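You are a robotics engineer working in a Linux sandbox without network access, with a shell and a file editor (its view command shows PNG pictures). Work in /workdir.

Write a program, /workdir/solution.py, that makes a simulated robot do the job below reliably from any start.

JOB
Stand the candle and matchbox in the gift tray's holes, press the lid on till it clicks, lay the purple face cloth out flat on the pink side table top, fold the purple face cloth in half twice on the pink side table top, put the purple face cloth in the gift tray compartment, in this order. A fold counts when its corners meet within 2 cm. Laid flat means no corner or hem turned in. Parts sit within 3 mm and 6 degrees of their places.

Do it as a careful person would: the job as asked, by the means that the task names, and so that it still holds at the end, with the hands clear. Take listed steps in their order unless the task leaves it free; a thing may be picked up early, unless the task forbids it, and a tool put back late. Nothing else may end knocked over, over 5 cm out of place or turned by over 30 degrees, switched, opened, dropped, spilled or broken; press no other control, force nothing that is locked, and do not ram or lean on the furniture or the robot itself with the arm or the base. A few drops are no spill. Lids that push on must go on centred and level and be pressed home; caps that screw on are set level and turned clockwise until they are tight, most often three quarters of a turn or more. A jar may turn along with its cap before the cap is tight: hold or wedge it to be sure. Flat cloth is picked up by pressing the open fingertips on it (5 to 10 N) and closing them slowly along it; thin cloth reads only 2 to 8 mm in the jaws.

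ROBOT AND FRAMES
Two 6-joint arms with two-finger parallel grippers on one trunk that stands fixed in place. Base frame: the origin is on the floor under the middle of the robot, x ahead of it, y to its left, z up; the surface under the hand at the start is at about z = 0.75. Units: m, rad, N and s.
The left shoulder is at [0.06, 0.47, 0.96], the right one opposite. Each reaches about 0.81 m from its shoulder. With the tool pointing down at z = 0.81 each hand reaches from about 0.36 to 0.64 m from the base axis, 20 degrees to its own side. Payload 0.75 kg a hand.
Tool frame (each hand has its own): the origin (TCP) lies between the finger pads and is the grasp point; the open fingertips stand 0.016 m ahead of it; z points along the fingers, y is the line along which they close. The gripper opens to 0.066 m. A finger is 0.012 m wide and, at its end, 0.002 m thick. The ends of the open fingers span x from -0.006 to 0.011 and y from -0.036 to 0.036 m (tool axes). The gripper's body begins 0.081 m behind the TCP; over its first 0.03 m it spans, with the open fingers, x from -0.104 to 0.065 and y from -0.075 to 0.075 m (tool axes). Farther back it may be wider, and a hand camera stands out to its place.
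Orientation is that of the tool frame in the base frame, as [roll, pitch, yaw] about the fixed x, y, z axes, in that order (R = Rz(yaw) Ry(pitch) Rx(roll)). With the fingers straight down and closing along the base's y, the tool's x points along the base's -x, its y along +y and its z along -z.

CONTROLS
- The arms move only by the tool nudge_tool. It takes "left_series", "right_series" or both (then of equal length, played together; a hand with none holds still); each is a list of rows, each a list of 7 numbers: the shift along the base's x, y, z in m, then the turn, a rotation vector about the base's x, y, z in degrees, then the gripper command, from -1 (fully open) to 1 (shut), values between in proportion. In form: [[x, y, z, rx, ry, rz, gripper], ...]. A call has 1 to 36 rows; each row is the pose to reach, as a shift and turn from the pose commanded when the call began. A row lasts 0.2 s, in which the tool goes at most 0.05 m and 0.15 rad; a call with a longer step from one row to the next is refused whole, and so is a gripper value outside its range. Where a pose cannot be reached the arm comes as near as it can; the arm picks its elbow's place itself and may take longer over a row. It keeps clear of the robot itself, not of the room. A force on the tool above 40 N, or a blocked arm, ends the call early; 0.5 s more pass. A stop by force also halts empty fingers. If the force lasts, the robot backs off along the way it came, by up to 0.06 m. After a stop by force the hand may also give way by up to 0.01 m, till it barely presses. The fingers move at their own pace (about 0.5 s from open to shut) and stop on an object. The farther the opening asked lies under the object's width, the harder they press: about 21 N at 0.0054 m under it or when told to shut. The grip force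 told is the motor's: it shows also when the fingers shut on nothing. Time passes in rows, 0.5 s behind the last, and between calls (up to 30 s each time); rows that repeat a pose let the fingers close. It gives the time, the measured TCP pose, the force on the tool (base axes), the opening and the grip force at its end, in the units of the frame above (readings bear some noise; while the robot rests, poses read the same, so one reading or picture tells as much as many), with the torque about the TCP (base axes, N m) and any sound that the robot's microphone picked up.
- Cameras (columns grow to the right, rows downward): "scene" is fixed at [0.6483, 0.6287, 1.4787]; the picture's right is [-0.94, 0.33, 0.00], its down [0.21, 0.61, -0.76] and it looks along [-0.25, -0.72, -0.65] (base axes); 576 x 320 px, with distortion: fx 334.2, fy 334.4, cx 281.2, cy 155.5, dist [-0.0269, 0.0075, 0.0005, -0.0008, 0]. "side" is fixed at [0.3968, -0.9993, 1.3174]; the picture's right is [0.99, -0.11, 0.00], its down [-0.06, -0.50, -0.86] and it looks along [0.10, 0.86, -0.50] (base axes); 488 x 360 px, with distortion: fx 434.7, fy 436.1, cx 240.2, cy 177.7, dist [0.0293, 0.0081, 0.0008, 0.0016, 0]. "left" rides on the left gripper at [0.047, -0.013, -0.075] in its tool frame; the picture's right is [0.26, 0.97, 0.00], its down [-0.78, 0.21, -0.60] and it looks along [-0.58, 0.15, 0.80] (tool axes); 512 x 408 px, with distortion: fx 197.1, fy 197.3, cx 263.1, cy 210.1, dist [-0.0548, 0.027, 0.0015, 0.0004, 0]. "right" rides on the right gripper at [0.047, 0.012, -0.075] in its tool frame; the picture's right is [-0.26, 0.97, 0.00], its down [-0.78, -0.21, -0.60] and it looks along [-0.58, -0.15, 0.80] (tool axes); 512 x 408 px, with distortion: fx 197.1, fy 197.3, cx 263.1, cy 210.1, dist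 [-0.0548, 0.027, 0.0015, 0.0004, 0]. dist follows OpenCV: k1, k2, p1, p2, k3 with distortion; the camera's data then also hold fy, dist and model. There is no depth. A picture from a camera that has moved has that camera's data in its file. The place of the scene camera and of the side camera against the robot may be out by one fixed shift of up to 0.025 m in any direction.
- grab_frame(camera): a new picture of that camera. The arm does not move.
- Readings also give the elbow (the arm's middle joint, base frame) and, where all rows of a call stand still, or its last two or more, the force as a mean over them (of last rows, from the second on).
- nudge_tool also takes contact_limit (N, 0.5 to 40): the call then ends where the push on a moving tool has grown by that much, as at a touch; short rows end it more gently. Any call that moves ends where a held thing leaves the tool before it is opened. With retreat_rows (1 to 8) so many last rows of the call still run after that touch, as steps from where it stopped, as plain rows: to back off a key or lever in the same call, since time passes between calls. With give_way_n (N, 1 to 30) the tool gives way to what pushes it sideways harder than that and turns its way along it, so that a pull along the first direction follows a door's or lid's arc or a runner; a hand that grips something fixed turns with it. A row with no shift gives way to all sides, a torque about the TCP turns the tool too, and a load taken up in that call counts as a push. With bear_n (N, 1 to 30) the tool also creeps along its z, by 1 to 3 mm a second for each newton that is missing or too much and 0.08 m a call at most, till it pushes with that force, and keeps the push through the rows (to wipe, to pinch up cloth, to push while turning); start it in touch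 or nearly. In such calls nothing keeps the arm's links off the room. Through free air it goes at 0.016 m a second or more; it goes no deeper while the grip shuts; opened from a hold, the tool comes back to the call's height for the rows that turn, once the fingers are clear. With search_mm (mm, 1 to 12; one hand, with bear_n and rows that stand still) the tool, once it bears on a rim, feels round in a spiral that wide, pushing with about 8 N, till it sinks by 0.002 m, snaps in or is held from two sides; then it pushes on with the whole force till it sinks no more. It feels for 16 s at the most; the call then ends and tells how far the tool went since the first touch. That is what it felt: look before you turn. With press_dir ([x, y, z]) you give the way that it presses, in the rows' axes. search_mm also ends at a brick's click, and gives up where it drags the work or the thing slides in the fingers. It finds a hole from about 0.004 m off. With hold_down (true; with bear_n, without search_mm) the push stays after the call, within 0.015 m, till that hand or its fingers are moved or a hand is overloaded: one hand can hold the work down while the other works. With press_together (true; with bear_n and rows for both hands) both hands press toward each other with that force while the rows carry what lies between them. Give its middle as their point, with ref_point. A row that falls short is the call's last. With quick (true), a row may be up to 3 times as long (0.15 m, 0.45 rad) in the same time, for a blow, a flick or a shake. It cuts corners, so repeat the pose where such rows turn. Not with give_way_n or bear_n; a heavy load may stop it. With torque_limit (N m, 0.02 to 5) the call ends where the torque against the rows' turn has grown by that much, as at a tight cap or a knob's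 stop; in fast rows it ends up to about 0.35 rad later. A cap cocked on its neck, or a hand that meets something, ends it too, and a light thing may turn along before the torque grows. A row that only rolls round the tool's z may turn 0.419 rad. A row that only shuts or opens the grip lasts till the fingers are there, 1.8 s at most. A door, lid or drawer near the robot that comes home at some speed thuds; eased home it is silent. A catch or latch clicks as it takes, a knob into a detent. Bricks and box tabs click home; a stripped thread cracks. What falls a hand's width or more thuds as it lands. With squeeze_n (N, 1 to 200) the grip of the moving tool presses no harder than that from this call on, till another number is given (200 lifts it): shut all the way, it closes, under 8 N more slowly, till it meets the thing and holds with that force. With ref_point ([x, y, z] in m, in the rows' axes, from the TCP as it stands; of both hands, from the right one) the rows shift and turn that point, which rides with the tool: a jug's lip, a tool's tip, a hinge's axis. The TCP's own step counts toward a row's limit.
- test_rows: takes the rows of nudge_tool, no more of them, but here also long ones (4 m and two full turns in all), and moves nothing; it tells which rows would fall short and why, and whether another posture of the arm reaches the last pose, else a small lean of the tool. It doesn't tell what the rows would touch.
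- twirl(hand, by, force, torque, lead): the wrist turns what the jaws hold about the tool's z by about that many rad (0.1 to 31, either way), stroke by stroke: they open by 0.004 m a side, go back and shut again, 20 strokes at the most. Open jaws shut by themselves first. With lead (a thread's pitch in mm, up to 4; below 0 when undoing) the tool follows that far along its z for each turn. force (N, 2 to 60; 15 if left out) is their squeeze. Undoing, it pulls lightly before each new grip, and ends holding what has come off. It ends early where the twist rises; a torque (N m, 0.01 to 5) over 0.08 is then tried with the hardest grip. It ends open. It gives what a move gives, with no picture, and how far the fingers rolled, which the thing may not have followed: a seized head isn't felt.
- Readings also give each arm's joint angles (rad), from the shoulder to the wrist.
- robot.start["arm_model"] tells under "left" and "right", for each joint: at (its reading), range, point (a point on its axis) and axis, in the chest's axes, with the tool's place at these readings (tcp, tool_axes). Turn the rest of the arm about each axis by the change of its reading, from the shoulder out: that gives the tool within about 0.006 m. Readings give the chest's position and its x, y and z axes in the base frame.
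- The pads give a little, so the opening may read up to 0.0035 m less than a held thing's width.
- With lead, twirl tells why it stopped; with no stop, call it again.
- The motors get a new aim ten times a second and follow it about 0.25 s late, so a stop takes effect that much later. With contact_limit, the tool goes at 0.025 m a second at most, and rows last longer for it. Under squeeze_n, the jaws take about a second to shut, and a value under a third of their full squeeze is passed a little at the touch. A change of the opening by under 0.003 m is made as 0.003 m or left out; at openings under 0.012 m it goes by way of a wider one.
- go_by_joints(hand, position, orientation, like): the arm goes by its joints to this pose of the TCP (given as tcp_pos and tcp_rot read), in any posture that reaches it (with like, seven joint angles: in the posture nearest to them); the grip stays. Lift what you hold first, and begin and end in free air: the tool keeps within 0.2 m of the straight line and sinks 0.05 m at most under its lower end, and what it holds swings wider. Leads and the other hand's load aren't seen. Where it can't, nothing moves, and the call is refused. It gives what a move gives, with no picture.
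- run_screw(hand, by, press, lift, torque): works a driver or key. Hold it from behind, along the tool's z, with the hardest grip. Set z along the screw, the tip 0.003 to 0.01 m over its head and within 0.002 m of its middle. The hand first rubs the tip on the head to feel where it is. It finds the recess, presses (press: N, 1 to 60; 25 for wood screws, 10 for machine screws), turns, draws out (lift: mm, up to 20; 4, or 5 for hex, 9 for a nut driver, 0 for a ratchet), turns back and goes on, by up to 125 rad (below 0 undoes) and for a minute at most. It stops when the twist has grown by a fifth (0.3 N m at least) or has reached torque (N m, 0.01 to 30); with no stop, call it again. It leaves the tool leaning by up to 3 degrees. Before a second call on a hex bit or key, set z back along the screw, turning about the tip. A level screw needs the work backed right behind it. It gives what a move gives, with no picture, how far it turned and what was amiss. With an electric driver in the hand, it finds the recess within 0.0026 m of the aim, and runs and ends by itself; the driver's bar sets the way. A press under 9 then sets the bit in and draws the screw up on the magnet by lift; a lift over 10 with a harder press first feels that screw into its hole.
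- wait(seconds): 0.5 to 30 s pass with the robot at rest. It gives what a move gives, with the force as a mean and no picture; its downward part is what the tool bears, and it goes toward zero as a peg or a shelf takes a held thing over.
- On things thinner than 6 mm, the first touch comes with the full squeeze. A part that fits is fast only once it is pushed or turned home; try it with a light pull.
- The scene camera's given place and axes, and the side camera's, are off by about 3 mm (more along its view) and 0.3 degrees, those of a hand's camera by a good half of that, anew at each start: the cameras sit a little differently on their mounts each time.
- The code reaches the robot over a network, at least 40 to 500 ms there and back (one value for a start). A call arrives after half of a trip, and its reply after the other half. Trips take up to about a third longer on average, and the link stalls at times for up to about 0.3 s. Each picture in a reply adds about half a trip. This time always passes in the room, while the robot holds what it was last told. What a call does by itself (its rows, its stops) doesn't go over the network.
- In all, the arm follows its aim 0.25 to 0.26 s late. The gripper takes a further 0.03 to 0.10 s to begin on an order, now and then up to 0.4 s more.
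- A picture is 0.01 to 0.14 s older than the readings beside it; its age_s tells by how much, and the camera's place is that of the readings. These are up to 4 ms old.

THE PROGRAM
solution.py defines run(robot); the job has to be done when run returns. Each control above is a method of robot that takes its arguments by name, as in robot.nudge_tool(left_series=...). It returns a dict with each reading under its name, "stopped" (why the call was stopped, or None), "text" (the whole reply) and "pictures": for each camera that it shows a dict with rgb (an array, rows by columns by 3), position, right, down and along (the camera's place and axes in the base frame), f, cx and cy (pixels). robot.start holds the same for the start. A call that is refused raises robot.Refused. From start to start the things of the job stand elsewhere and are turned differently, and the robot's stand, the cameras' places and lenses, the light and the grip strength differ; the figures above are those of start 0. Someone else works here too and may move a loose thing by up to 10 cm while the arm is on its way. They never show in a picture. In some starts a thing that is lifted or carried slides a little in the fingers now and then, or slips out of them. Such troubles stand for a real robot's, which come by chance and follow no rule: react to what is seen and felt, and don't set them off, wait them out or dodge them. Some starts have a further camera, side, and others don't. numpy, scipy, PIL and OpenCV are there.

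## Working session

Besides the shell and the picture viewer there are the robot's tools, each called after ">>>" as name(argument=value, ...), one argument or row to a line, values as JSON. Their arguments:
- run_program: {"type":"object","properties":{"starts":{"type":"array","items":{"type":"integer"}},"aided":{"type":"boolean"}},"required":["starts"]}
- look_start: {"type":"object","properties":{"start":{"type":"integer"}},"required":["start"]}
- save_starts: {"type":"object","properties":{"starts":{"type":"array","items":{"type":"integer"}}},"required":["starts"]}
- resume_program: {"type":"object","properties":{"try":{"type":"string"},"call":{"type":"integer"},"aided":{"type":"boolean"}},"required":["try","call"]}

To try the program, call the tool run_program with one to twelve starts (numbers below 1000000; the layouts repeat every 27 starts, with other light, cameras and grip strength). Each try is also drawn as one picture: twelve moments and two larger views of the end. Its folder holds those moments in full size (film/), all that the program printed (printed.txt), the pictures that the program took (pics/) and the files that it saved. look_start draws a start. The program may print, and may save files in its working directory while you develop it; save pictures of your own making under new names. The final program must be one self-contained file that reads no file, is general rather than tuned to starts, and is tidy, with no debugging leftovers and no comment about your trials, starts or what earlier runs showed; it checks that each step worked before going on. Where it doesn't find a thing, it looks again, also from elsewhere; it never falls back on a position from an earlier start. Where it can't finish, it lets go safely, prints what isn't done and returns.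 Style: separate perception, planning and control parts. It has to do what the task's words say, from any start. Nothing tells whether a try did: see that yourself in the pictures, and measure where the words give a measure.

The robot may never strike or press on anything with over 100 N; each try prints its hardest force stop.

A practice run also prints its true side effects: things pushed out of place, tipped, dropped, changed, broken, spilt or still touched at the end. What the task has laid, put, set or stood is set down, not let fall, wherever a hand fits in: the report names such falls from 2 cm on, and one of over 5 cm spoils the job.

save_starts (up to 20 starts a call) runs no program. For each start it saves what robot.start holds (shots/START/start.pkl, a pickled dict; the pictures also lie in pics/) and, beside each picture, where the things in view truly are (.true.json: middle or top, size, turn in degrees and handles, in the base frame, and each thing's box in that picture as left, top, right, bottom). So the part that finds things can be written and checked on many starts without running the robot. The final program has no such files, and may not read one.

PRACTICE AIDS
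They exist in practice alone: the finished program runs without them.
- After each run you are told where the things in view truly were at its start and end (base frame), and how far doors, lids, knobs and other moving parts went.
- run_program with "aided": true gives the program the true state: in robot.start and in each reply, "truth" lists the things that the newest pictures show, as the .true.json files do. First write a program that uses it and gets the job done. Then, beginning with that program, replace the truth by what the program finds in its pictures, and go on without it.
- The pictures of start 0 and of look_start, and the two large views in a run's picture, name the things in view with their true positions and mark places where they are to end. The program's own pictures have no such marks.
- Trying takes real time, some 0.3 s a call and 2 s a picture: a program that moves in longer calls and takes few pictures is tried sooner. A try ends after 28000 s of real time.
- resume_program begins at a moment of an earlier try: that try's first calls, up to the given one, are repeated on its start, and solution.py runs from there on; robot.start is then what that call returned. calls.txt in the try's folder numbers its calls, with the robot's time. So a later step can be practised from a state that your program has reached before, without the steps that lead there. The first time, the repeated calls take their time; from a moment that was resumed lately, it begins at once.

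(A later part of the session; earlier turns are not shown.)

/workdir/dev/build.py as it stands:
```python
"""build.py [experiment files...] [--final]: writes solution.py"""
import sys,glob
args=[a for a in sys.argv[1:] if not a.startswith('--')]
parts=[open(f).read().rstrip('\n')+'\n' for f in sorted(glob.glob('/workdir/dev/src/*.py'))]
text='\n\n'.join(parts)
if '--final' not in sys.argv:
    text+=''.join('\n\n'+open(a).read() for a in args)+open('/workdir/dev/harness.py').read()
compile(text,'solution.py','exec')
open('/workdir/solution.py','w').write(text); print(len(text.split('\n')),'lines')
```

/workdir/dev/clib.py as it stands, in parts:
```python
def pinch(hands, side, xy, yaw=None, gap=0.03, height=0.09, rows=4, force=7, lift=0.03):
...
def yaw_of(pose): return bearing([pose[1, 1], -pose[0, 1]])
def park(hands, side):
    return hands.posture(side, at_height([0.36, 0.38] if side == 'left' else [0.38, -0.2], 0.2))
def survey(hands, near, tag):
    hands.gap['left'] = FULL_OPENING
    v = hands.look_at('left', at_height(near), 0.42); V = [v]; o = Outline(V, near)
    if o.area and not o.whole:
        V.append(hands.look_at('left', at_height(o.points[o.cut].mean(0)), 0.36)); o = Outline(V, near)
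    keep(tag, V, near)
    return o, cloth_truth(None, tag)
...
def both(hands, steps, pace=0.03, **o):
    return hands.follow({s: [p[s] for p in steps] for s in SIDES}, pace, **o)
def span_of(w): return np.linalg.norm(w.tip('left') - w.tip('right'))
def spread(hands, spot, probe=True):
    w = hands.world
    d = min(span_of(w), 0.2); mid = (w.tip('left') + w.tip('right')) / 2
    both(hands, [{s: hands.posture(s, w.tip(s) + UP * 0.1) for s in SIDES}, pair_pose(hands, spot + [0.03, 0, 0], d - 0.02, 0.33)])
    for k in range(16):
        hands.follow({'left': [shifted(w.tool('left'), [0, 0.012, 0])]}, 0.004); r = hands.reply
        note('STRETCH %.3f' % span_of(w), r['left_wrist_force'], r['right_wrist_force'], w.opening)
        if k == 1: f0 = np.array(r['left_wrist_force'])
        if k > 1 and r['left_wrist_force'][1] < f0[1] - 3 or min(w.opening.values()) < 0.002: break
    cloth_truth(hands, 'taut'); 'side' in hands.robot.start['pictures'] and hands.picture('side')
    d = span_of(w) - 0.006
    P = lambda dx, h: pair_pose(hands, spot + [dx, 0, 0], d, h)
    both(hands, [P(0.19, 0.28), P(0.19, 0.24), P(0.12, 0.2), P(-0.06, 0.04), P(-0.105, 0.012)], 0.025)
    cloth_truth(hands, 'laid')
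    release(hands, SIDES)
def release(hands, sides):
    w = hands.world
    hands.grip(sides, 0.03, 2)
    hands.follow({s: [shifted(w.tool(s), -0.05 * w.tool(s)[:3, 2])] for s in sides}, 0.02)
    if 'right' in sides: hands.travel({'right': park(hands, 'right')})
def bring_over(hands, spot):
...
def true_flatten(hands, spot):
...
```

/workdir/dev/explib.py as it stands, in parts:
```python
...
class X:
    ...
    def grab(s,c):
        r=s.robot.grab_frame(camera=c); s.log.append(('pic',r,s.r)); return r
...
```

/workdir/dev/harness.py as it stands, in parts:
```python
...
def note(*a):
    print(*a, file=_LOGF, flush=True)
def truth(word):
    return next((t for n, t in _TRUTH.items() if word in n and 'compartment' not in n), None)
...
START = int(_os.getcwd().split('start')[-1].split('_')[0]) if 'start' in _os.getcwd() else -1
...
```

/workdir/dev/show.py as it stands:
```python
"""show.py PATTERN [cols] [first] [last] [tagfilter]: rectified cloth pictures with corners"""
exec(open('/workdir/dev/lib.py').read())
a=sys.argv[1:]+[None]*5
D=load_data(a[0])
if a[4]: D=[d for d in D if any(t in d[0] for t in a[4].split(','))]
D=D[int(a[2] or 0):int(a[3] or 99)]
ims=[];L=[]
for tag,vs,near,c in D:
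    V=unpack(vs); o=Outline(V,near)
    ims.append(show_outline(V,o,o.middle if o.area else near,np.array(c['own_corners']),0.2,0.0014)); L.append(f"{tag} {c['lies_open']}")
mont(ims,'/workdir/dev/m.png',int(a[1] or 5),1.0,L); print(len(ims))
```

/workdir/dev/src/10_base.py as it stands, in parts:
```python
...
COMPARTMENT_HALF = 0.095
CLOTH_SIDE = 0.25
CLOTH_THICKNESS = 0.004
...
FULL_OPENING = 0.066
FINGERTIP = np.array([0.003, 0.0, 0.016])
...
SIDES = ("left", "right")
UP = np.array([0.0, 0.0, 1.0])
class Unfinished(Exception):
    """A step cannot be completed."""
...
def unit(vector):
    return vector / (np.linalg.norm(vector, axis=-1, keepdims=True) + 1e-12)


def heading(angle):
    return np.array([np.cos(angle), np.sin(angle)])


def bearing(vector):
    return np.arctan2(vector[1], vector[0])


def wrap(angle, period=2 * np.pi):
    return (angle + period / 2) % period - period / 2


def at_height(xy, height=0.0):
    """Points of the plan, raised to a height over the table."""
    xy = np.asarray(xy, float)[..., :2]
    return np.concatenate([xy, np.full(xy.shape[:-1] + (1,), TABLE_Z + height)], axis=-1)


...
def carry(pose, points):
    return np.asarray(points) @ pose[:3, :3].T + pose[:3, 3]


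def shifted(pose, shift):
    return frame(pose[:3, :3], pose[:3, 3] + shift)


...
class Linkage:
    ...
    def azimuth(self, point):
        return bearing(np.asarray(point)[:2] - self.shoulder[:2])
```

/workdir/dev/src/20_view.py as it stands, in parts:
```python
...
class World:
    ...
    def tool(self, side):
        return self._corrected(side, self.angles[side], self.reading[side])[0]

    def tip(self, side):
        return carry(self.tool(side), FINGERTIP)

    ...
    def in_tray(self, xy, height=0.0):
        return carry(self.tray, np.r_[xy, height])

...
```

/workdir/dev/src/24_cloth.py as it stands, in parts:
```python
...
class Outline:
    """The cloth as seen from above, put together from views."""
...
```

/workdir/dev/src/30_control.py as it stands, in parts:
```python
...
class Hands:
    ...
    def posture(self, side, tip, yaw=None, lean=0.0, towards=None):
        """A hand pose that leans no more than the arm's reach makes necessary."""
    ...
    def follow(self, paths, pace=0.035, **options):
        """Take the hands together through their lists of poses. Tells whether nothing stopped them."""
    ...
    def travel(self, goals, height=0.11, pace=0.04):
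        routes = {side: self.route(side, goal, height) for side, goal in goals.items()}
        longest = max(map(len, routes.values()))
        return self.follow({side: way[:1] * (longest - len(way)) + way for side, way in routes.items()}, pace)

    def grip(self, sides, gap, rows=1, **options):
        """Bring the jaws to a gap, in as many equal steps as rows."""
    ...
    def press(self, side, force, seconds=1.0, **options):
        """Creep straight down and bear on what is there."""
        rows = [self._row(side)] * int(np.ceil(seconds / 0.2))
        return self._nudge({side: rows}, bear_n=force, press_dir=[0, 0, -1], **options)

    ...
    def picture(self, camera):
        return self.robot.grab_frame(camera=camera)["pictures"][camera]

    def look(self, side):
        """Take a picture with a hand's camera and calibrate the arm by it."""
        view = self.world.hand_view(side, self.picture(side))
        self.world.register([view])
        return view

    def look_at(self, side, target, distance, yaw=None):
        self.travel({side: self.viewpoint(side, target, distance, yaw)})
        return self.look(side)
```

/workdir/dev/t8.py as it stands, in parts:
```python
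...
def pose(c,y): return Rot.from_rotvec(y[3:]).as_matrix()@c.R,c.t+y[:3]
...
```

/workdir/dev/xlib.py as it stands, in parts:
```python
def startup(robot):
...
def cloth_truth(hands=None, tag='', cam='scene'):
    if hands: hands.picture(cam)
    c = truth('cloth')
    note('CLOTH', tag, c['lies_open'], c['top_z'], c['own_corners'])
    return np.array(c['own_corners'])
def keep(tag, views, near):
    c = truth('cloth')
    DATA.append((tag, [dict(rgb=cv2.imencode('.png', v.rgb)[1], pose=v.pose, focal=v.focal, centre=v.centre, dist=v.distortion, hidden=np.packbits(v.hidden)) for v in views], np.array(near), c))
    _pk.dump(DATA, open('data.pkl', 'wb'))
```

View /workdir/dev/m.png

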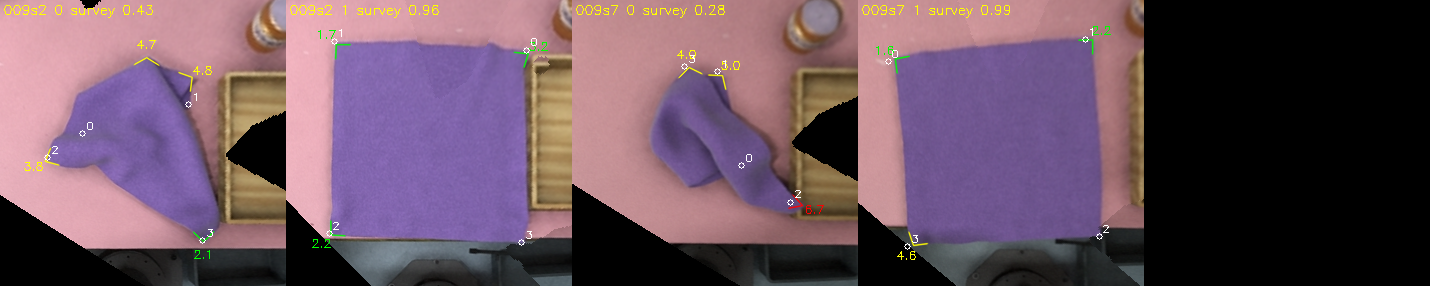

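```bash
cd /workdir; sed -i 's/^CLOTH_SIDE = 0.25/CLOTH_SIDE = 0.27/' dev/src/10_base.py
python3 - <<'EOF'
s=open('dev/clib.py').read()
s=s.replace("""        note('STRETCH %.3f' % span_of(w), r['left_wrist_force'], r['right_wrist_force'], w.opening)
        if k == 1: f0 = np.array(r['left_wrist_force'])
        if k > 1 and r['left_wrist_force'][1] < f0[1] - 3 or min(w.opening.values()) < 0.002: break
    cloth_truth(hands, 'taut'); 'side' in hands.robot.start['pictures'] and hands.picture('side')
    d = span_of(w) - 0.006""","""        S.append(span_of(w)); F.append(r['right_wrist_force'][1] - r['left_wrist_force'][1])
        if k > 1 and S[-1] - S[-2] < 0.007 or min(w.opening.values()) < 0.002: break
    note('STRETCH', np.round(np.array(S) * 1e3), np.round(F))
    d = span_of(w) - 0.003""").replace("    for k in range(16):","    S, F = [], []\n    for k in range(16):")
s=s.replace("[P(0.19, 0.28), P(0.19, 0.24), P(0.12, 0.2), P(-0.06, 0.04), P(-0.105, 0.012)]","[P(0.19, 0.30), P(0.19, 0.26), P(0.12, 0.22), P(-0.07, 0.04), P(-0.105, 0.012)]").replace("    cloth_truth(hands, 'laid')\n","")
s+='''
def fold1(hands, T, inset=0.028, peak=0.09, gap=0.03):
    w = hands.world
    order = np.argsort(T[:, 0]); near, far = order[:2], order[2:]
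    near, far = near[np.argsort(-T[near, 1])], far[np.argsort(-T[far, 1])]
    m = T.mean(0)[:2]; grab = lambda k: T[k, :2] + inset * unit(m - T[k, :2])
    hands.travel({'left': park(hands, 'left')})
    if not all(pinch(hands, s, grab(k), gap=gap, lift=0.015) for s, k in zip(SIDES, near)): release(hands, SIDES); return False
    yaws = {s: yaw_of(w.tool(s)) for s in SIDES}
    steps = []
    for u, h in ((0.15, 0.6), (0.5, 1), (0.85, 0.55), (1, 0.16)):
        steps.append({s: hands.posture(s, at_height(grab(a) + u * (grab(b) - grab(a)), h * peak), yaws[s], towards=w.linkage[s].azimuth(T[b])) for s, a, b in zip(SIDES, near, far)})
    both(hands, steps, 0.02); cloth_truth(hands, 'held')
    release(hands, SIDES); return True
def fold2(hands, T, inset=0.02, peak=0.09, gap=0.035, rel=0):
    w = hands.world; H = 'left'
    order = np.argsort(-T[:, 1]); a, b = T[order[:2], :2].mean(0), T[order[2:], :2].mean(0)
    d = unit(b - a); back = np.array([-abs(d[1]), d[0] * np.sign(d[1])]) * 0.065
    a, b = a + back + inset * d, b + back - inset * d
    if not pinch(hands, H, a, bearing(d) + rel, gap=gap, lift=0.015): release(hands, [H]); return False
    yaw = yaw_of(w.tool(H))
    hands.follow({H: [hands.posture(H, at_height(a + u * (b - a), h * peak), yaw, towards=w.linkage[H].azimuth(b)) for u, h in ((0.15, 0.6), (0.5, 1), (0.85, 0.6), (1, 0.25))]}, 0.02)
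    cloth_truth(hands, 'held2'); release(hands, [H]); return True
'''
open('dev/clib.py','w').write(s)
EOF
cat > dev/e5.py <<'EOF'
def run(robot):
    w, hands = startup(robot); rng = np.random.default_rng(START)
    spot = w.in_tray([0.02, 0.30])
    bring_over(hands, spot)
    true_flatten(hands, spot)
    for trial in range(32):
        H = 'left'; T = np.array(truth('cloth')['own_corners']); m = T.mean(0)
        if truth('cloth')['lies_open'] < 0.9: true_flatten(hands, spot); continue
        k = trial % 4; d = unit(m - T[k])[:2]; az = w.linkage[H].azimuth(T[k])
        inset, gap, rel = rng.choice([0.018, 0.026, 0.034]), rng.choice([0.02, 0.03, 0.042]), rng.choice([0, 45, 90])
        rows, force = rng.choice([1, 3, 6]), rng.choice([5, 9])
        yaw = az + wrap(bearing(d) + np.radians(rel) - az, np.pi) if rel != 45 else az + wrap(bearing(d) + np.pi / 4 - az, np.pi / 2)
        if np.linalg.norm(T[k, :2] - [0.06, 0.47]) > 0.6 and abs(yaw - az) > 0.9: yaw = az; rel = round(abs(np.degrees(wrap(yaw - bearing(d), np.pi))))
        xy = T[k, :2] + inset * d
        ok = pinch(hands, H, xy, yaw, float(gap), 0.05, int(rows), float(force)); w1 = w.opening[H]
        g = w.tool(H)
        if ok:
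            hands.follow({H: [shifted(g, np.r_[0.05 * d, 0.08])]}, 0.035); hands.follow({H: [shifted(g, np.r_[-0.002 * d, -0.018])]}, 0.02)
        note('TRIAL', inset, gap, rel, rows, force, w1, w.opening[H], round(np.degrees(np.arccos(-g[2, 2]))))
        hands.grip([H], 0.03, 1); hands.follow({H: [shifted(w.tool(H), UP * 0.05)]}); hands.look(H); cloth_truth()
    true_flatten(hands, spot)
    if fold1(hands, cloth_truth()):
        o, T = survey(hands, spot, 'fold1')
        fold2(hands, T, rel=[0, 1.57, 0][START % 3]); survey(hands, spot, 'fold2')
EOF
python3 dev/build.py dev/xlib.py dev/clib.py dev/e5.py
```

```text
1144 lines
```

>>> run_program(
  starts=[2,7,9],
  aided=true,
)

```text
start 2: the program ran to its end; ended at 276 s after 136 calls; force stops 0; side effects: none; picture: runs/010_start2/film.png
truly, at the start (base frame, m): lavender tin candle middle [0.577, -0.106, 0.776], turned 156.0 degrees; teal matchbox middle [0.417, -0.405, 0.768], turned 165.0 degrees; gold tin lid middle [0.588, -0.258, 0.758], turned 160.0 degrees; purple face cloth middle [0.511, -0.474, 0.771], its own corners [[0.517, -0.407, 0.753], [0.452, -0.481, 0.753], [0.551, -0.613, 0.753], [0.572, -0.386, 0.754]], 33% lying open; pink side table top top [0.533, -0.058, 0.75], turned -90.0 degrees; gift tray compartment top [0.412, -0.141, 0.755], turned -90.0 degrees; wooden gift tray middle [0.412, -0.18, 0.762], turned -90.0 degrees; toy frog middle [0.702, 0.053, 0.814], turned -104.0 degrees; toy mouse middle [0.708, 0.104, 0.803], turned -104.0 degrees; toy crab middle [0.698, 0.176, 0.797], turned -98.0 degrees; toy duck middle [0.71, 0.138, 0.792], turned -98.0 degrees; toy lamb middle [0.698, 0.212, 0.796], turned -98.0 degrees; toy owl middle [0.762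, 0.051, 0.846], turned -104.0 degrees; toy pig middle [0.761, 0.099, 0.847], turned -104.0 degrees; pink bauble middle [0.655, 0.28, 0.785], turned -90.0 degrees; clear display stand middle [0.734, 0.126, 0.783], turned -90.0 degrees
truly, at the end (base frame, m): lavender tin candle middle [0.577, -0.106, 0.776], turned 156.0 degrees; teal matchbox middle [0.417, -0.405, 0.768], turned 165.0 degrees; gold tin lid middle [0.588, -0.258, 0.758], turned 160.0 degrees; purple face cloth middle [0.514, 0.126, 0.771], its own corners [[0.508, 0.084, 0.753], [0.526, 0.215, 0.753], [0.594, 0.196, 0.754], [0.574, 0.052, 0.757]], 25% lying open; pink side table top top [0.533, -0.058, 0.75], turned -90.0 degrees; gift tray compartment top [0.412, -0.141, 0.755], turned -90.0 degrees; wooden gift tray middle [0.412, -0.18, 0.762], turned -90.0 degrees; toy frog middle [0.702, 0.053, 0.814], turned -104.0 degrees; toy crab middle [0.698, 0.176, 0.797], turned -98.0 degrees; toy mouse middle [0.708, 0.104, 0.803], turned -104.0 degrees; toy lamb middle [0.698, 0.212, 0.796], turned -98.0 degrees; pink bauble middle [0.655, 0.28, 0.785], turned -90.0 degrees; toy duck middle [0.71, 0.138, 0.792], turned -98.0 degrees; toy pig middle [0.761, 0.099, 0.847], turned -104.0 degrees; toy chick middle [0.762, 0.148, 0.847], turned -104.0 degrees; bright pink case lid middle [0.718, 0.296, 0.847], turned to 0.0 degrees (shut 0.0, open 170.0)
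truly, parts that move: pink table drawer slides from 0 (shut) to 210 (open) mm: 0 at the start, 0 to 0 on the way, 0 at the end; clear craft case lid turns from 0 (shut) to 170 (open) degrees: -0 at the start, -0 to -0 on the way, -0 at the end; upper organiser drawer slides from 0 (shut) to 62 (open) mm: 0 at the start, 0 to 0 on the way, 0 at the end; bright pink case lid turns from 0 (shut) to 170 (open) degrees: 0 at the start, 0 to 0 on the way, 0 at the end; tweezers leaf turns from 6 (shut) to 0 (open) degrees: -0 at the start, -0 to -0 on the way, -0 at the end; pale pink case lid turns from 0 (shut) to 170 (open) degrees: 0 at the start, 0 to 0 on the way, 0 at the end
Traceback (most recent call last):
  File "solution.py", line 1139, in run
    _main(spy)
    ~~~~~^^^^^
  File "solution.py", line 1077, in run
    true_flatten(hands, spot)
    ~~~~~~~~~~~~^^^^^^^^^^^^^
  File "solution.py", line 1043, in true_flatten
    if best[1] is None: raise Unfinished('no pair')
                        ^^^^^^^^^^^^^^^^^^^^^^^^^^^
<run_path>.Unfinished: no pair

calls 136 real 446

start 7: the program ran to its end; ended at 127 s after 66 calls; force stops 0; side effects: none; picture: runs/010_start7/film.png
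truly, at the start (base frame, m): lavender tin candle middle [0.57, -0.055, 0.776], turned 151.0 degrees; teal matchbox middle [0.449, -0.411, 0.768], turned -36.0 degrees; gold tin lid middle [0.591, -0.218, 0.758], turned 179.0 degrees; purple face cloth middle [0.605, -0.474, 0.771], its own corners [[0.616, -0.397, 0.758], [0.549, -0.474, 0.753], [0.606, -0.617, 0.753], [0.69, -0.402, 0.754]], 34% lying open; pink side table top top [0.533, -0.058, 0.75], turned -90.0 degrees; gift tray compartment top [0.412, -0.141, 0.755], turned -90.0 degrees; curled wax shaving middle [0.413, 0.597, 0.751], turned 50.0 degrees; curled wax shaving middle [0.41, 0.611, 0.751], turned 33.0 degrees; curled wax shaving middle [0.415, 0.586, 0.751], turned 45.0 degrees; curled wax shaving middle [0.402, 0.618, 0.751], turned 21.0 degrees; curled wax shaving middle [0.378, 0.615, 0.751], turned 53.0 degrees; curled wax shaving middle [0.421, 0.58, 0.751], turned 47.0 degrees; curled wax shaving middle [0.377, 0.579, 0.751], turned -2.0 degrees; pink glass bead middle [0.444, 0.567, 0.757], turned -50.0 degrees; curled wax shaving middle [0.405, 0.567, 0.751], turned 0.0 degrees; curled wax shaving middle [0.388, 0.568, 0.751], turned 105.0 degrees
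truly, at the end (base frame, m): lavender tin candle middle [0.57, -0.055, 0.776], turned 151.0 degrees; teal matchbox middle [0.449, -0.411, 0.768], turned -36.0 degrees; gold tin lid middle [0.591, -0.218, 0.758], turned 179.0 degrees; purple face cloth middle [0.579, 0.132, 0.763], its own corners [[0.625, 0.257, 0.753], [0.639, 0.037, 0.753], [0.614, -0.024, 0.753], [0.658, 0.238, 0.755]], 42% lying open; pink side table top top [0.533, -0.058, 0.75], turned -90.0 degrees; gift tray compartment top [0.411, -0.147, 0.755], turned -89.0 degrees; wooden gift tray middle [0.412, -0.186, 0.762], turned -89.0 degrees; bright pink case lid middle [0.718, 0.296, 0.847], turned to 0.0 degrees (shut 0.0, open 170.0); bright pink case middle [0.73, 0.296, 0.846], turned -90.0 degrees; clear craft case lid middle [0.681, 0.341, 0.82], turned to -0.0 degrees (shut 0.0, open 170.0); pink bauble middle [0.655, 0.28, 0.785], turned -90.0 degrees; toy bear middle [0.761, 0.199, 0.848], turned -104.0 degrees; toy lamb middle [0.698, 0.212, 0.796], turned -98.0 degrees; toy crab middle [0.698, 0.176, 0.797], turned -98.0 degrees; clear craft case middle [0.694, 0.341, 0.82], turned -90.0 degrees; teal pen middle [0.756, 0.259, 0.828], turned -90.0 degrees
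truly, parts that move: pink table drawer slides from 0 (shut) to 210 (open) mm: 0 at the start, 0 to 0 on the way, 0 at the end; clear craft case lid turns from 0 (shut) to 170 (open) degrees: -0 at the start, -0 to -0 on the way, -0 at the end; upper organiser drawer slides from 0 (shut) to 62 (open) mm: 0 at the start, 0 to 0 on the way, 0 at the end; bright pink case lid turns from 0 (shut) to 170 (open) degrees: 0 at the start, 0 to 0 on the way, 0 at the end; pale pink case lid turns from 0 (shut) to 170 (open) degrees: 0 at the start, 0 to 0 on the way, 0 at the end
Traceback (most recent call last):
  File "solution.py", line 1139, in run
    _main(spy)
    ~~~~~^^^^^
  File "solution.py", line 1077, in run
    true_flatten(hands, spot)
    ~~~~~~~~~~~~^^^^^^^^^^^^^
  File "solution.py", line 1043, in true_flatten
    if best[1] is None: raise Unfinished('no pair')
                        ^^^^^^^^^^^^^^^^^^^^^^^^^^^
<run_path>.Unfinished: no pair

calls 66 real 205

start 9: the program ran to its end; ended at 1926 s after 851 calls; force stops 0; side effects: none; picture: runs/010_start9/film.png
truly, at the start (base frame, m): lavender tin candle middle [0.572, -0.156, 0.776], turned -130.0 degrees; teal matchbox middle [0.58, -0.246, 0.768], turned -173.0 degrees; gold tin lid middle [0.628, -0.32, 0.758], turned -125.0 degrees; purple face cloth middle [0.522, -0.507, 0.772], its own corners [[0.511, -0.437, 0.754], [0.475, -0.531, 0.753], [0.571, -0.641, 0.753], [0.578, -0.413, 0.754]], 33% lying open; pink side table top top [0.533, -0.058, 0.75], turned -90.0 degrees; gift tray compartment top [0.412, -0.141, 0.755], turned -90.0 degrees; wooden gift tray middle [0.412, -0.18, 0.762], turned -90.0 degrees
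truly, at the end (base frame, m): lavender tin candle middle [0.572, -0.156, 0.776], turned -130.0 degrees; teal matchbox middle [0.58, -0.246, 0.768], turned -173.0 degrees; gold tin lid middle [0.628, -0.32, 0.758], turned -125.0 degrees; purple face cloth middle [0.579, 0.206, 0.768], its own corners [[0.488, 0.228, 0.753], [0.57, 0.254, 0.795], [0.651, 0.21, 0.753], [0.5, 0.216, 0.753]], 29% lying open; pink side table top top [0.533, -0.058, 0.75], turned -90.0 degrees; gift tray compartment top [0.412, -0.141, 0.755], turned -90.0 degrees; wooden gift tray middle [0.412, -0.18, 0.762], turned -90.0 degrees; bright pink case lid middle [0.718, 0.296, 0.847], turned to 0.0 degrees (shut 0.0, open 170.0); bright pink case middle [0.73, 0.296, 0.846], turned -90.0 degrees; clear craft case lid middle [0.681, 0.341, 0.82], turned to -0.0 degrees (shut 0.0, open 170.0); pink bauble middle [0.655, 0.28, 0.785], turned -90.0 degrees; toy lamb middle [0.698, 0.212, 0.796], turned -98.0 degrees; toy bear middle [0.761, 0.199, 0.848], turned -104.0 degrees; toy crab middle [0.698, 0.176, 0.797], turned -98.0 degrees; clear craft case middle [0.694, 0.341, 0.82], turned -90.0 degrees; teal pen middle [0.756, 0.259, 0.828], turned -90.0 degrees
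truly, parts that move: clear craft case lid turns from 0 (shut) to 170 (open) degrees: -0 at the start, -0 to -0 on the way, -0 at the end; upper organiser drawer slides from 0 (shut) to 62 (open) mm: 0 at the start, 0 to 0 on the way, 0 at the end; bright pink case lid turns from 0 (shut) to 170 (open) degrees: 0 at the start, 0 to 0 on the way, 0 at the end; pale pink case lid turns from 0 (shut) to 170 (open) degrees: 0 at the start, 0 to 0 on the way, 0 at the end; pink table drawer slides from 0 (shut) to 210 (open) mm: 0 at the start, 0 to 0 on the way, 0 at the end; tweezers leaf turns from 6 (shut) to 0 (open) degrees: -0 at the start, -0 to -0 on the way, -0 at the end
Traceback (most recent call last):
  File "solution.py", line 1139, in run
    _main(spy)
    ~~~~~^^^^^
  File "solution.py", line 1080, in run
    if truth('cloth')['lies_open'] < 0.9: true_flatten(hands, spot); continue
                                          ~~~~~~~~~~~~^^^^^^^^^^^^^
  File "solution.py", line 1043, in true_flatten
    if best[1] is None: raise Unfinished('no pair')
                        ^^^^^^^^^^^^^^^^^^^^^^^^^^^
<run_path>.Unfinished: no pair

calls 851 real 2626
```

```bash
cd /workdir; grep -hE "^(STRETCH|CLOTH (held|fold))" runs/010*/trace.txt | cut -c1-190; grep -h ^TRIAL runs/010*/trace.txt | cut -c7- | sort -k1,1n -k2,2n -k3,3n | awk '{printf "%d %d %d r%d f%d: %.1f %.1f | ", $1*1000,$2*1000,$3,$4,$5,$6*1000,$7*1000; if(NR%5==0)print ""}'; python3 dev/show.py '010*' 5
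```

```text
STRETCH [181. 194. 206. 217. 225. 230.] [-0. -1. -1. -0.  2.  4.]
STRETCH [160. 172. 185. 196. 205. 211.] [-1.  0.  0.  1.  1.  3.]
STRETCH [144. 155. 162. 167.] [14. 13. 14. 16.]
STRETCH [76. 80. 85.] [19. 20. 14.]
STRETCH [177. 190. 202. 210. 215.] [4. 0. 1. 2. 4.]
STRETCH [179. 191. 202. 214. 225. 236. 244. 250.] [2. 2. 4. 4. 3. 4. 2. 5.]
STRETCH [180. 192. 205. 217. 227. 237. 242.] [13. 13. 12. 13. 12. 12. 15.]
STRETCH [152. 164. 175. 187. 197. 206. 211.] [ 8.  6.  7.  7.  7. 10. 12.]
STRETCH [178. 190. 202. 213. 225. 236. 244. 248.] [4. 4. 4. 4. 4. 4. 7. 9.]
STRETCH [184. 196. 208. 221. 230. 235.] [ 5.  8.  8.  7.  8. 11.]
STRETCH [180. 191.] [6. 8.]
18 20 45 r1 f9: 0.0 0.0 | 18 20 90 r1 f9: 1.0 1.0 | 18 30 0 r3 f9: 0.0 0.0 | 26 20 45 r1 f5: 0.0 0.0 | 26 20 90 r6 f5: 0.0 0.0 | 
26 20 90 r6 f5: 0.0 0.0 | 26 30 13 r3 f9: 0.0 0.0 | 26 42 1 r1 f5: 3.0 3.1 | 26 42 90 r1 f9: 4.0 4.0 | 26 42 90 r3 f9: 3.5 3.4 | 
34 20 0 r6 f5: 0.0 0.0 | 34 20 0 r6 f5: 0.0 0.0 | 34 20 45 r6 f9: 0.0 0.0 | 34 20 90 r1 f9: 0.6 0.6 | 34 30 0 r1 f9: 3.5 3.5 | 
34 30 5 r1 f9: 0.0 0.0 | 34 42 0 r3 f9: 0.0 0.0 | 34 42 90 r1 f9: 5.7 5.7 | 34 42 90 r6 f9: 4.2 4.2 | 34 42 90 r6 f9: 4.3 4.2 | 
43
```

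View /workdir/dev/m.png

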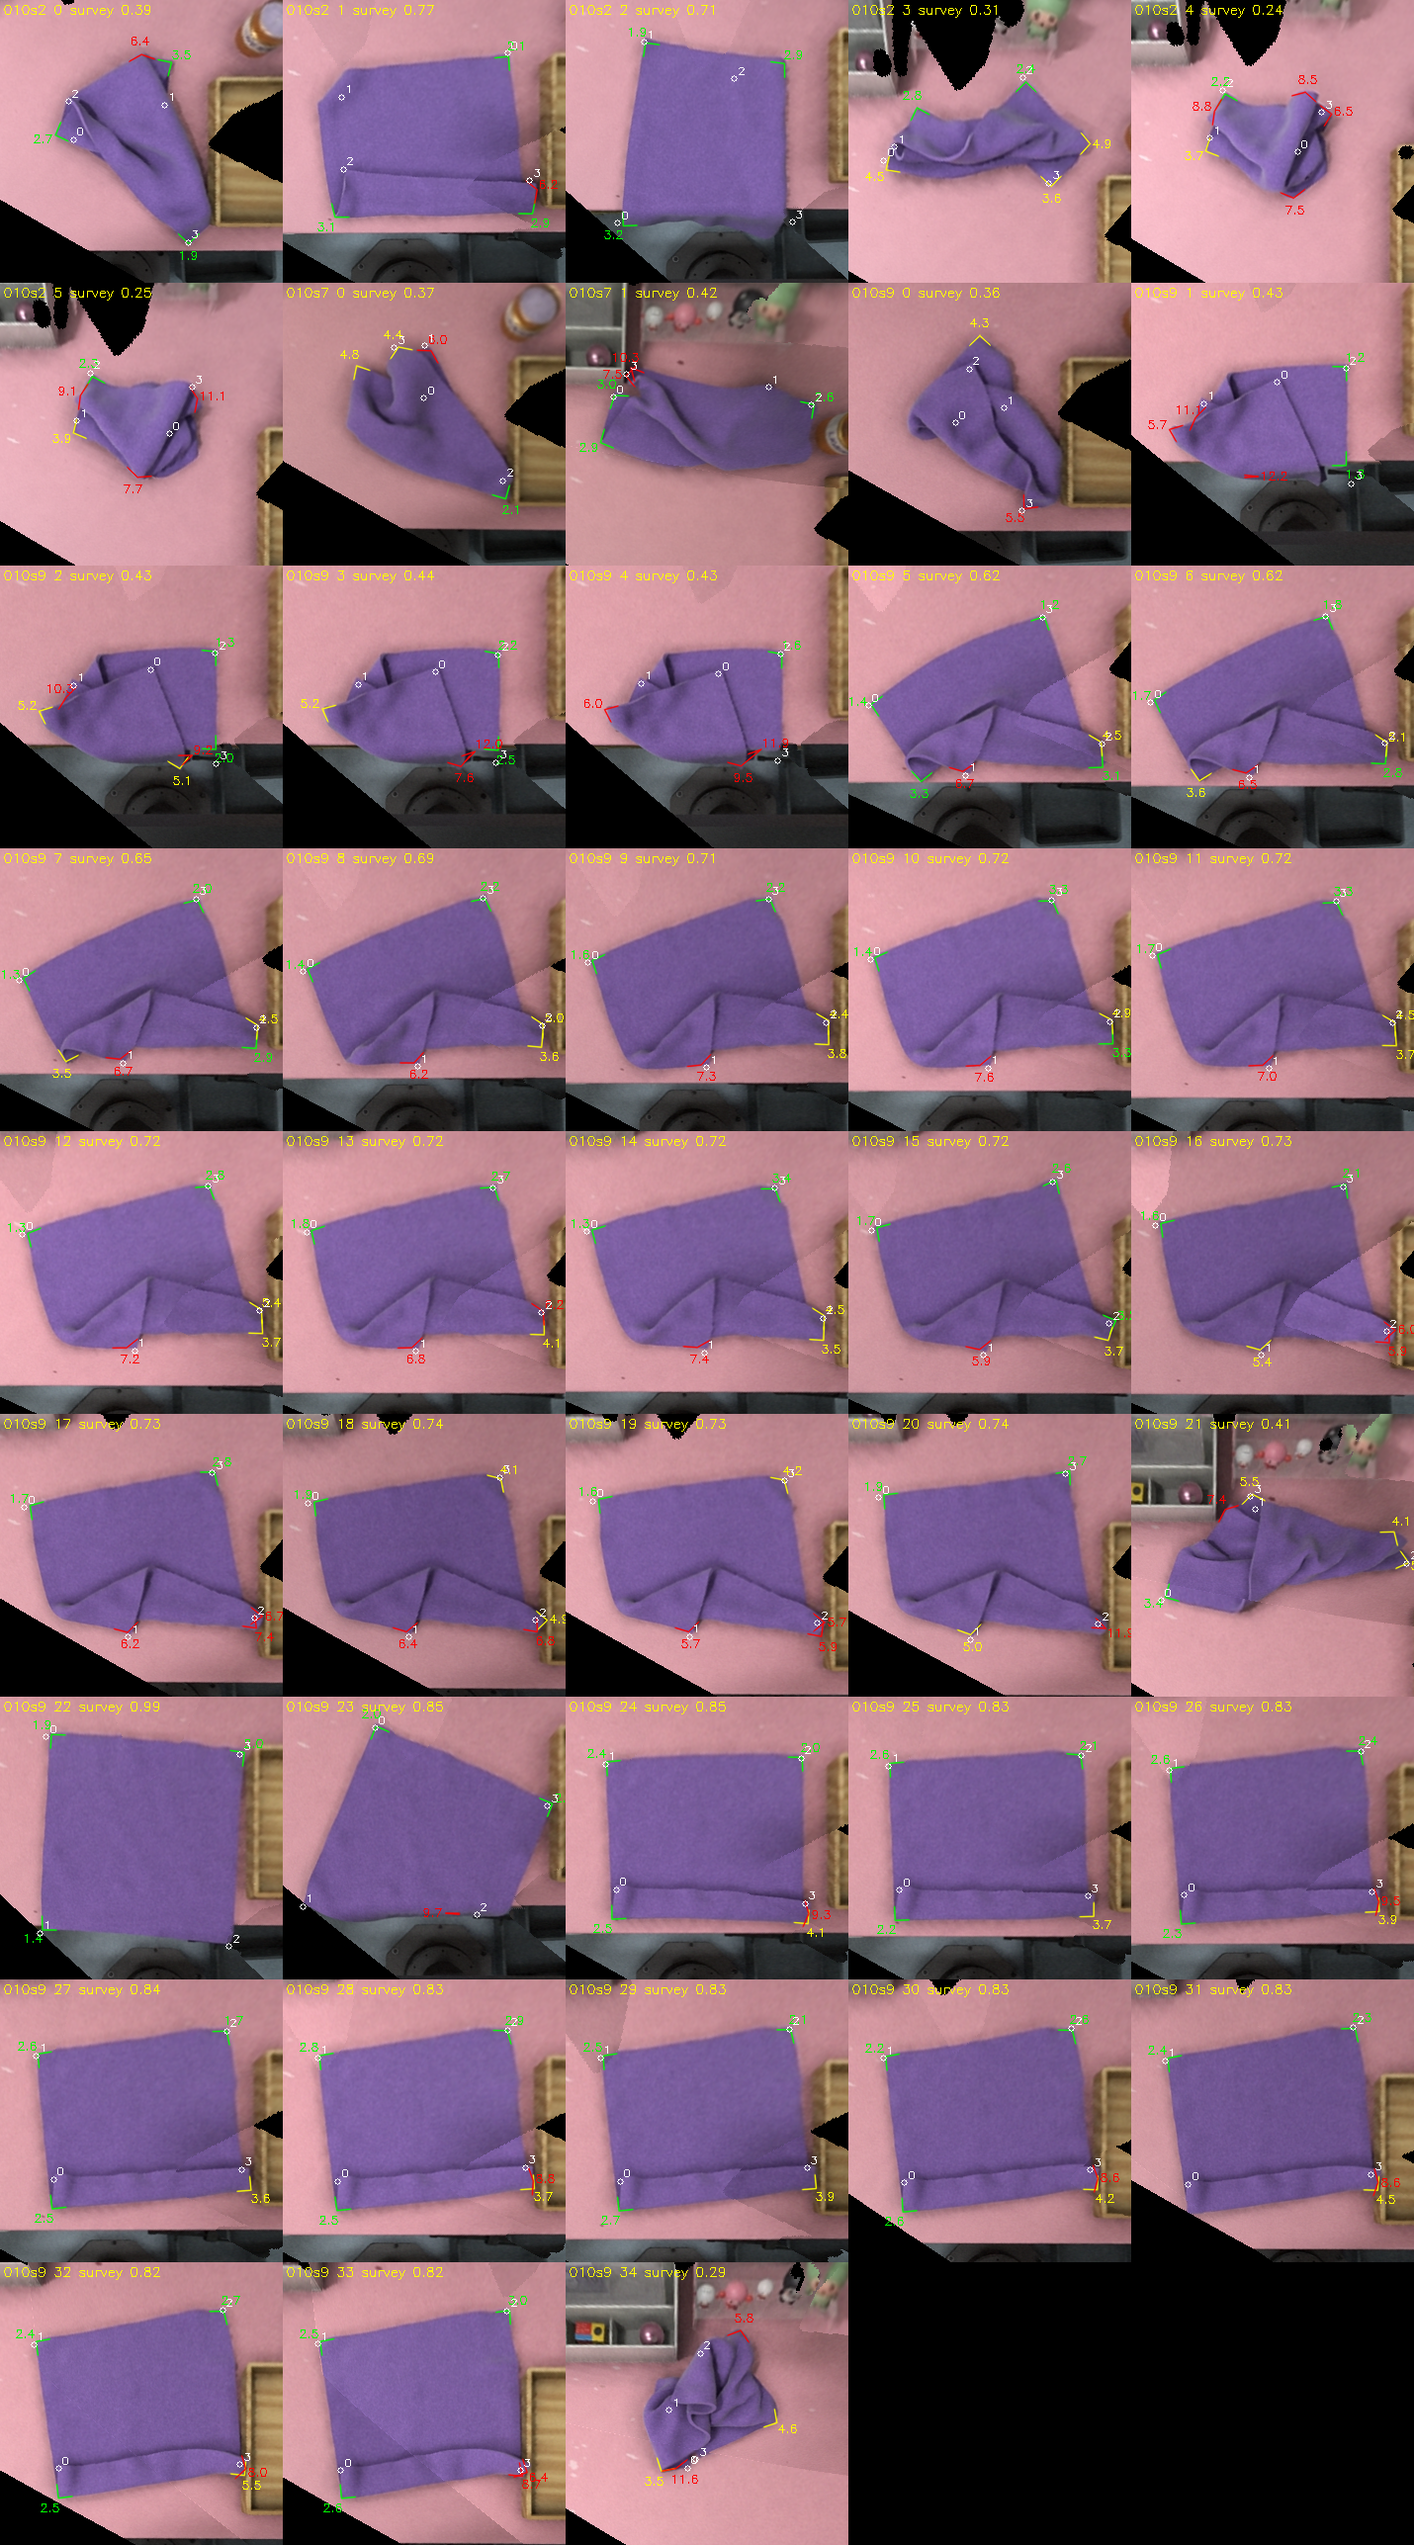

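```bash
cd /workdir; cat > dev/clib.py <<'EOF'
def yaw_of(pose): return bearing([pose[1, 1], -pose[0, 1]])
def pinch_pose(hands, side, corner, along, inward, gap=0.05, m1=0.005, m2=0.009):
    xy = corner[:2] + (gap / 2 + m1) * along + m2 * inward
    az = hands.world.linkage[side].azimuth(xy)
    g = hands.posture(side, at_height(xy, 0.003), az + wrap(bearing(along) + np.pi / 2 - az, np.pi))
    return g if -g[2, 2] > np.cos(0.66) else None
def corner_pose(hands, side, c, prefer):
    runs = unit(c.runs)
    for k in np.argsort(-runs @ prefer):
        n = unit(runs[1 - k] - (runs[1 - k] @ runs[k]) * runs[k])
        g = pinch_pose(hands, side, c.point, runs[k], n)
        if g is not None: return g
def pinch(hands, side, g, gap=0.05, height=0.09, rows=3, force=8, lift=0.03):
    w = hands.world; xy = at_height(carry(g, FINGERTIP))
    hands.gap[side] = gap
    hands.travel({side: shifted(g, UP * 0.035)}, height)
    hands.follow({side: [shifted(g, UP * 0.012), g]}, 0.008); a = w.tip(side) - xy
    hands.press(side, force, 0.8); b = w.tip(side) - xy
    r = hands.grip([side], 0, rows, bear_n=force, press_dir=[0, 0, -1]); c = w.tip(side) - xy
    hands.grip([side], 0); w0 = w.opening[side]
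    hands.follow({side: [shifted(w.tool(side), UP * lift)]}, 0.015)
    note('PINCH', side, np.round(a * 1e3), np.round(b * 1e3), np.round(c * 1e3), w0, w.opening[side])
    return w.opening[side] > 0.002
def park(hands, side):
    return hands.posture(side, at_height([0.36, 0.38] if side == 'left' else [0.38, -0.2], 0.2))
def survey(hands, near, tag):
    hands.gap['left'] = FULL_OPENING
    v = hands.look_at('left', at_height(near), 0.42); V = [v]; o = Outline(V, near)
    if o.area and not o.whole:
        V.append(hands.look_at('left', at_height(o.points[o.cut].mean(0)), 0.36)); o = Outline(V, near)
    keep(tag, V, near)
    return o, cloth_truth(None, tag)
def pair_pose(hands, middle, span, h, yaws={}):
    return {s: hands.posture(s, at_height(np.array(middle[:2]) + [0, sg * span / 2], h), yaws.get(s), towards=hands.world.linkage[s].azimuth(np.array(middle[:2]) + [0, sg * span / 2])) for s, sg in (('left', 1), ('right', -1))}
def both(hands, steps, pace=0.03, **o):
    return hands.follow({s: [p[s] for p in steps] for s in SIDES}, pace, **o)
def span_of(w): return np.linalg.norm(w.tip('left') - w.tip('right'))
def spread(hands, spot, middle):
    w = hands.world
    d = min(span_of(w), 0.17); hem = (w.tip('left') - w.tip('right'))[:2]
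    sg = np.sign((middle - w.tip('right')[:2]) @ [hem[1], -hem[0]])
    yaws = {s: yaw_of(w.tool(s)) + wrap(np.pi / 2 - bearing(hem)) for s in SIDES}
    ok = both(hands, [{s: shifted(w.tool(s), UP * 0.08) for s in SIDES}, pair_pose(hands, spot, d - 0.02, 0.35, yaws)])
    S, F = [], []
    for k in range(20):
        if min(w.opening.values()) < 0.002: break
        hands.follow({'left': [shifted(w.tool('left'), [0, 0.012, 0])]}, 0.004); r = hands.reply
        S.append(span_of(w)); F.append(r['right_wrist_force'][1] - r['left_wrist_force'][1])
        if k > 1 and S[-1] - S[-2] < 0.007: break
    note('STRETCH', sg, np.round(np.array(S) * 1e3), np.round(F))
    d = span_of(w) - 0.003
    P = lambda dx, h: pair_pose(hands, spot + [sg * dx, 0, 0], d, h, yaws)
    if not both(hands, [P(0.17, 0.32), P(0.17, 0.28), P(0.11, 0.24), P(-0.085, 0.04), P(-0.122, 0.012)], 0.025):
        note('LOST'); both(hands, [P(-0.085, 0.04), P(-0.122, 0.012)], 0.025)
    release(hands, SIDES)
def release(hands, sides):
    w = hands.world
    hands.grip(sides, 0.04, 2)
    hands.follow({s: [shifted(w.tool(s), -0.05 * w.tool(s)[:3, 2])] for s in sides}, 0.02)
    if 'right' in sides: hands.travel({'right': park(hands, 'right')})
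def relay(hands, H, way):
    P = lambda p, z: hands.posture(H, at_height(p, z))
    hands.follow({H: [P(hands.world.tip(H), 0.3), P(np.array(way[0]) * 0.5 + 0.5 * hands.world.tip(H)[:2], 0.42), P(way[0], 0.36)]})
    a, b = np.array(way)
    hands.follow({H: [P(a + 0.25 * (b - a), 0.31), P(a + 0.65 * (b - a), 0.14), P(b, 0.015)]}, 0.02)
    release(hands, [H])
def bring_over(hands, spot):
    w = hands.world; H = 'right'
    for k in range(4):
        near = cloth_truth(hands).mean(0); hands.gap[H] = FULL_OPENING
        v = hands.look_at(H, at_height(near), 0.36); o = Outline([v], near)
        c = o.corners[k % 2]
        if pinch(hands, H, corner_pose(hands, H, c, heading(np.pi / 2))): break
    relay(hands, H, [[0.49, 0.17], [0.33, 0.01]])
def true_flatten(hands, spot):
    w = hands.world
    for it in range(7):
        o, T = survey(hands, spot, 'survey')
        if truth('cloth')['lies_open'] > 0.95 and T[:, 0].min() > 0.275: return o
        best = (-9, None)
        for a in o.corners:
            for b in o.corners:
                ia, ib = (np.argmin(np.linalg.norm(T[:, :2] - c.point, axis=1)) for c in (a, b))
                ea, eb = np.linalg.norm(T[ia, :2] - a.point), np.linalg.norm(T[ib, :2] - b.point)
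                if np.linalg.norm(a.point - b.point) < 0.16 or b.point[1] < a.point[1] - 0.03 or min(a.point[0], b.point[0]) < 0.277: continue
                ga, gb = corner_pose(hands, 'right', a, b.point - a.point), corner_pose(hands, 'left', b, a.point - b.point)
                if ga is None or gb is None: continue
                best = max(best, ((ea < 0.015) + (eb < 0.015) * 1.0 + ((ia - ib) % 2) * 1.0 - 0.05 * (a.doubt + b.doubt) + 0.1 * np.random.rand(), (ga, gb, ia, ib, round(ea, 3), round(eb, 3))), key=lambda t: t[0])
        if best[1] is None:
            note('RELAY')
            if pinch(hands, 'left', corner_pose(hands, 'left', [c for c in o.corners if c.point[0] > 0.277][0], heading(0))): relay(hands, 'left', [[0.52, 0.28], [0.34, 0.02]])
            continue
        note('PAIR', *best[1][2:])
        hands.travel({'left': park(hands, 'left')})
        if all(pinch(hands, s, g) for s, g in zip(('right', 'left'), best[1])): spread(hands, spot, o.middle)
        else: release(hands, SIDES)
    raise Unfinished('flatten')
def fold1(hands, T, peak=0.10, end=0.02):
    w = hands.world
    order = np.argsort(T[:, 0]); near, far = order[:2], order[2:]
    near, far = near[np.argsort(-T[near, 1])], far[np.argsort(-T[far, 1])]; T = T[:, :2]
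    hands.travel({'left': park(hands, 'left')})
    G = {s: pinch_pose(hands, s, T[near[k]], unit(T[near[1 - k]] - T[near[k]]), unit(T[far[k]] - T[near[k]])) for k, s in enumerate(SIDES)}
    if not all(pinch(hands, s, G[s], lift=0.015) for s in SIDES): release(hands, SIDES); return False
    steps = []
    for u, h in ((0.15, 0.6 * peak), (0.5, peak), (0.85, 0.55 * peak), (1, end)):
        step = {}
        for k, s in enumerate(SIDES):
            run = T[far[k]] - T[near[k]]; p = carry(G[s], FINGERTIP)[:2] + u * (run - 0.018 * unit(run))
            step[s] = hands.posture(s, at_height(p, h), yaw_of(G[s]), towards=w.linkage[s].azimuth(p))
        steps.append(step)
    both(hands, steps, 0.02); cloth_truth(hands, 'held')
    release(hands, SIDES); return True
def fold2(hands, T, peak=0.1, rel=0, end=0.025):
    w = hands.world; H = 'left'
    order = np.argsort(-T[:, 1]); a, b = T[order[:2], :2].mean(0), T[order[2:], :2].mean(0)
    d = unit(b - a); back = np.array([-abs(d[1]), d[0] * np.sign(d[1])])
    g = pinch_pose(hands, H, a, back, d, m1=0.04) if rel == 0 else pinch_pose(hands, H, a + 0.065 * back, d, back, m1=-0.008, m2=0)
    if not pinch(hands, H, g, lift=0.015): release(hands, [H]); return False
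    yaw = yaw_of(g); p = carry(g, FINGERTIP)[:2]; run = b - a - 2 * d * ((p - a) @ d)
    hands.follow({H: [hands.posture(H, at_height(p + u * run, h), yaw, towards=w.linkage[H].azimuth(b)) for u, h in ((0.15, 0.6 * peak), (0.5, peak), (0.85, 0.6 * peak), (1, end))]}, 0.02)
    cloth_truth(hands, 'held2'); release(hands, [H]); return True
EOF
cat > dev/e5.py <<'EOF'
def run(robot):
    w, hands = startup(robot); rng = np.random.default_rng(START)
    spot = w.in_tray([0.02, 0.30])
    bring_over(hands, spot)
    true_flatten(hands, spot)
    for trial in range(10):
        H = 'left'; T = np.array(truth('cloth')['own_corners'])[:, :2]
        if truth('cloth')['lies_open'] < 0.9: break
        k = trial % 4; runs = [unit(T[(k + j) % 4] - T[k]) for j in rng.permutation([1, 3])]
        gap, m1, m2 = rng.choice([0.042, 0.052, 0.062]), rng.choice([-0.008, 0.006]), rng.choice([0.005, 0.013])
        rows, force = rng.choice([1, 4]), rng.choice([6, 10])
        g = pinch_pose(hands, H, T[k], *runs, gap, m1, m2)
        if g is None: g = pinch_pose(hands, H, T[k], *runs[::-1], gap, m1, m2)
        ok = pinch(hands, H, g, float(gap), 0.05, int(rows), float(force)); w1 = w.opening[H]
        if ok: hands.follow({H: [shifted(g, UP * 0.008)]}, 0.02)
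        note('TRIAL', gap, m1, m2, rows, force, w1, w.opening[H], round(np.degrees(np.arccos(-g[2, 2]))))
        hands.grip([H], 0.045, 1); hands.follow({H: [shifted(w.tool(H), UP * 0.05)]}); hands.look(H); cloth_truth()
    true_flatten(hands, spot)
    if any(fold1(hands, cloth_truth(hands), end=[0.015, 0.03][START // 2 % 2]) for _ in range(2)):
        o, T = survey(hands, spot, 'fold1')
        fold2(hands, T, rel=START % 2); survey(hands, spot, 'fold2')
EOF
python3 dev/build.py dev/xlib.py dev/clib.py dev/e5.py
```

```text
1164 lines
```

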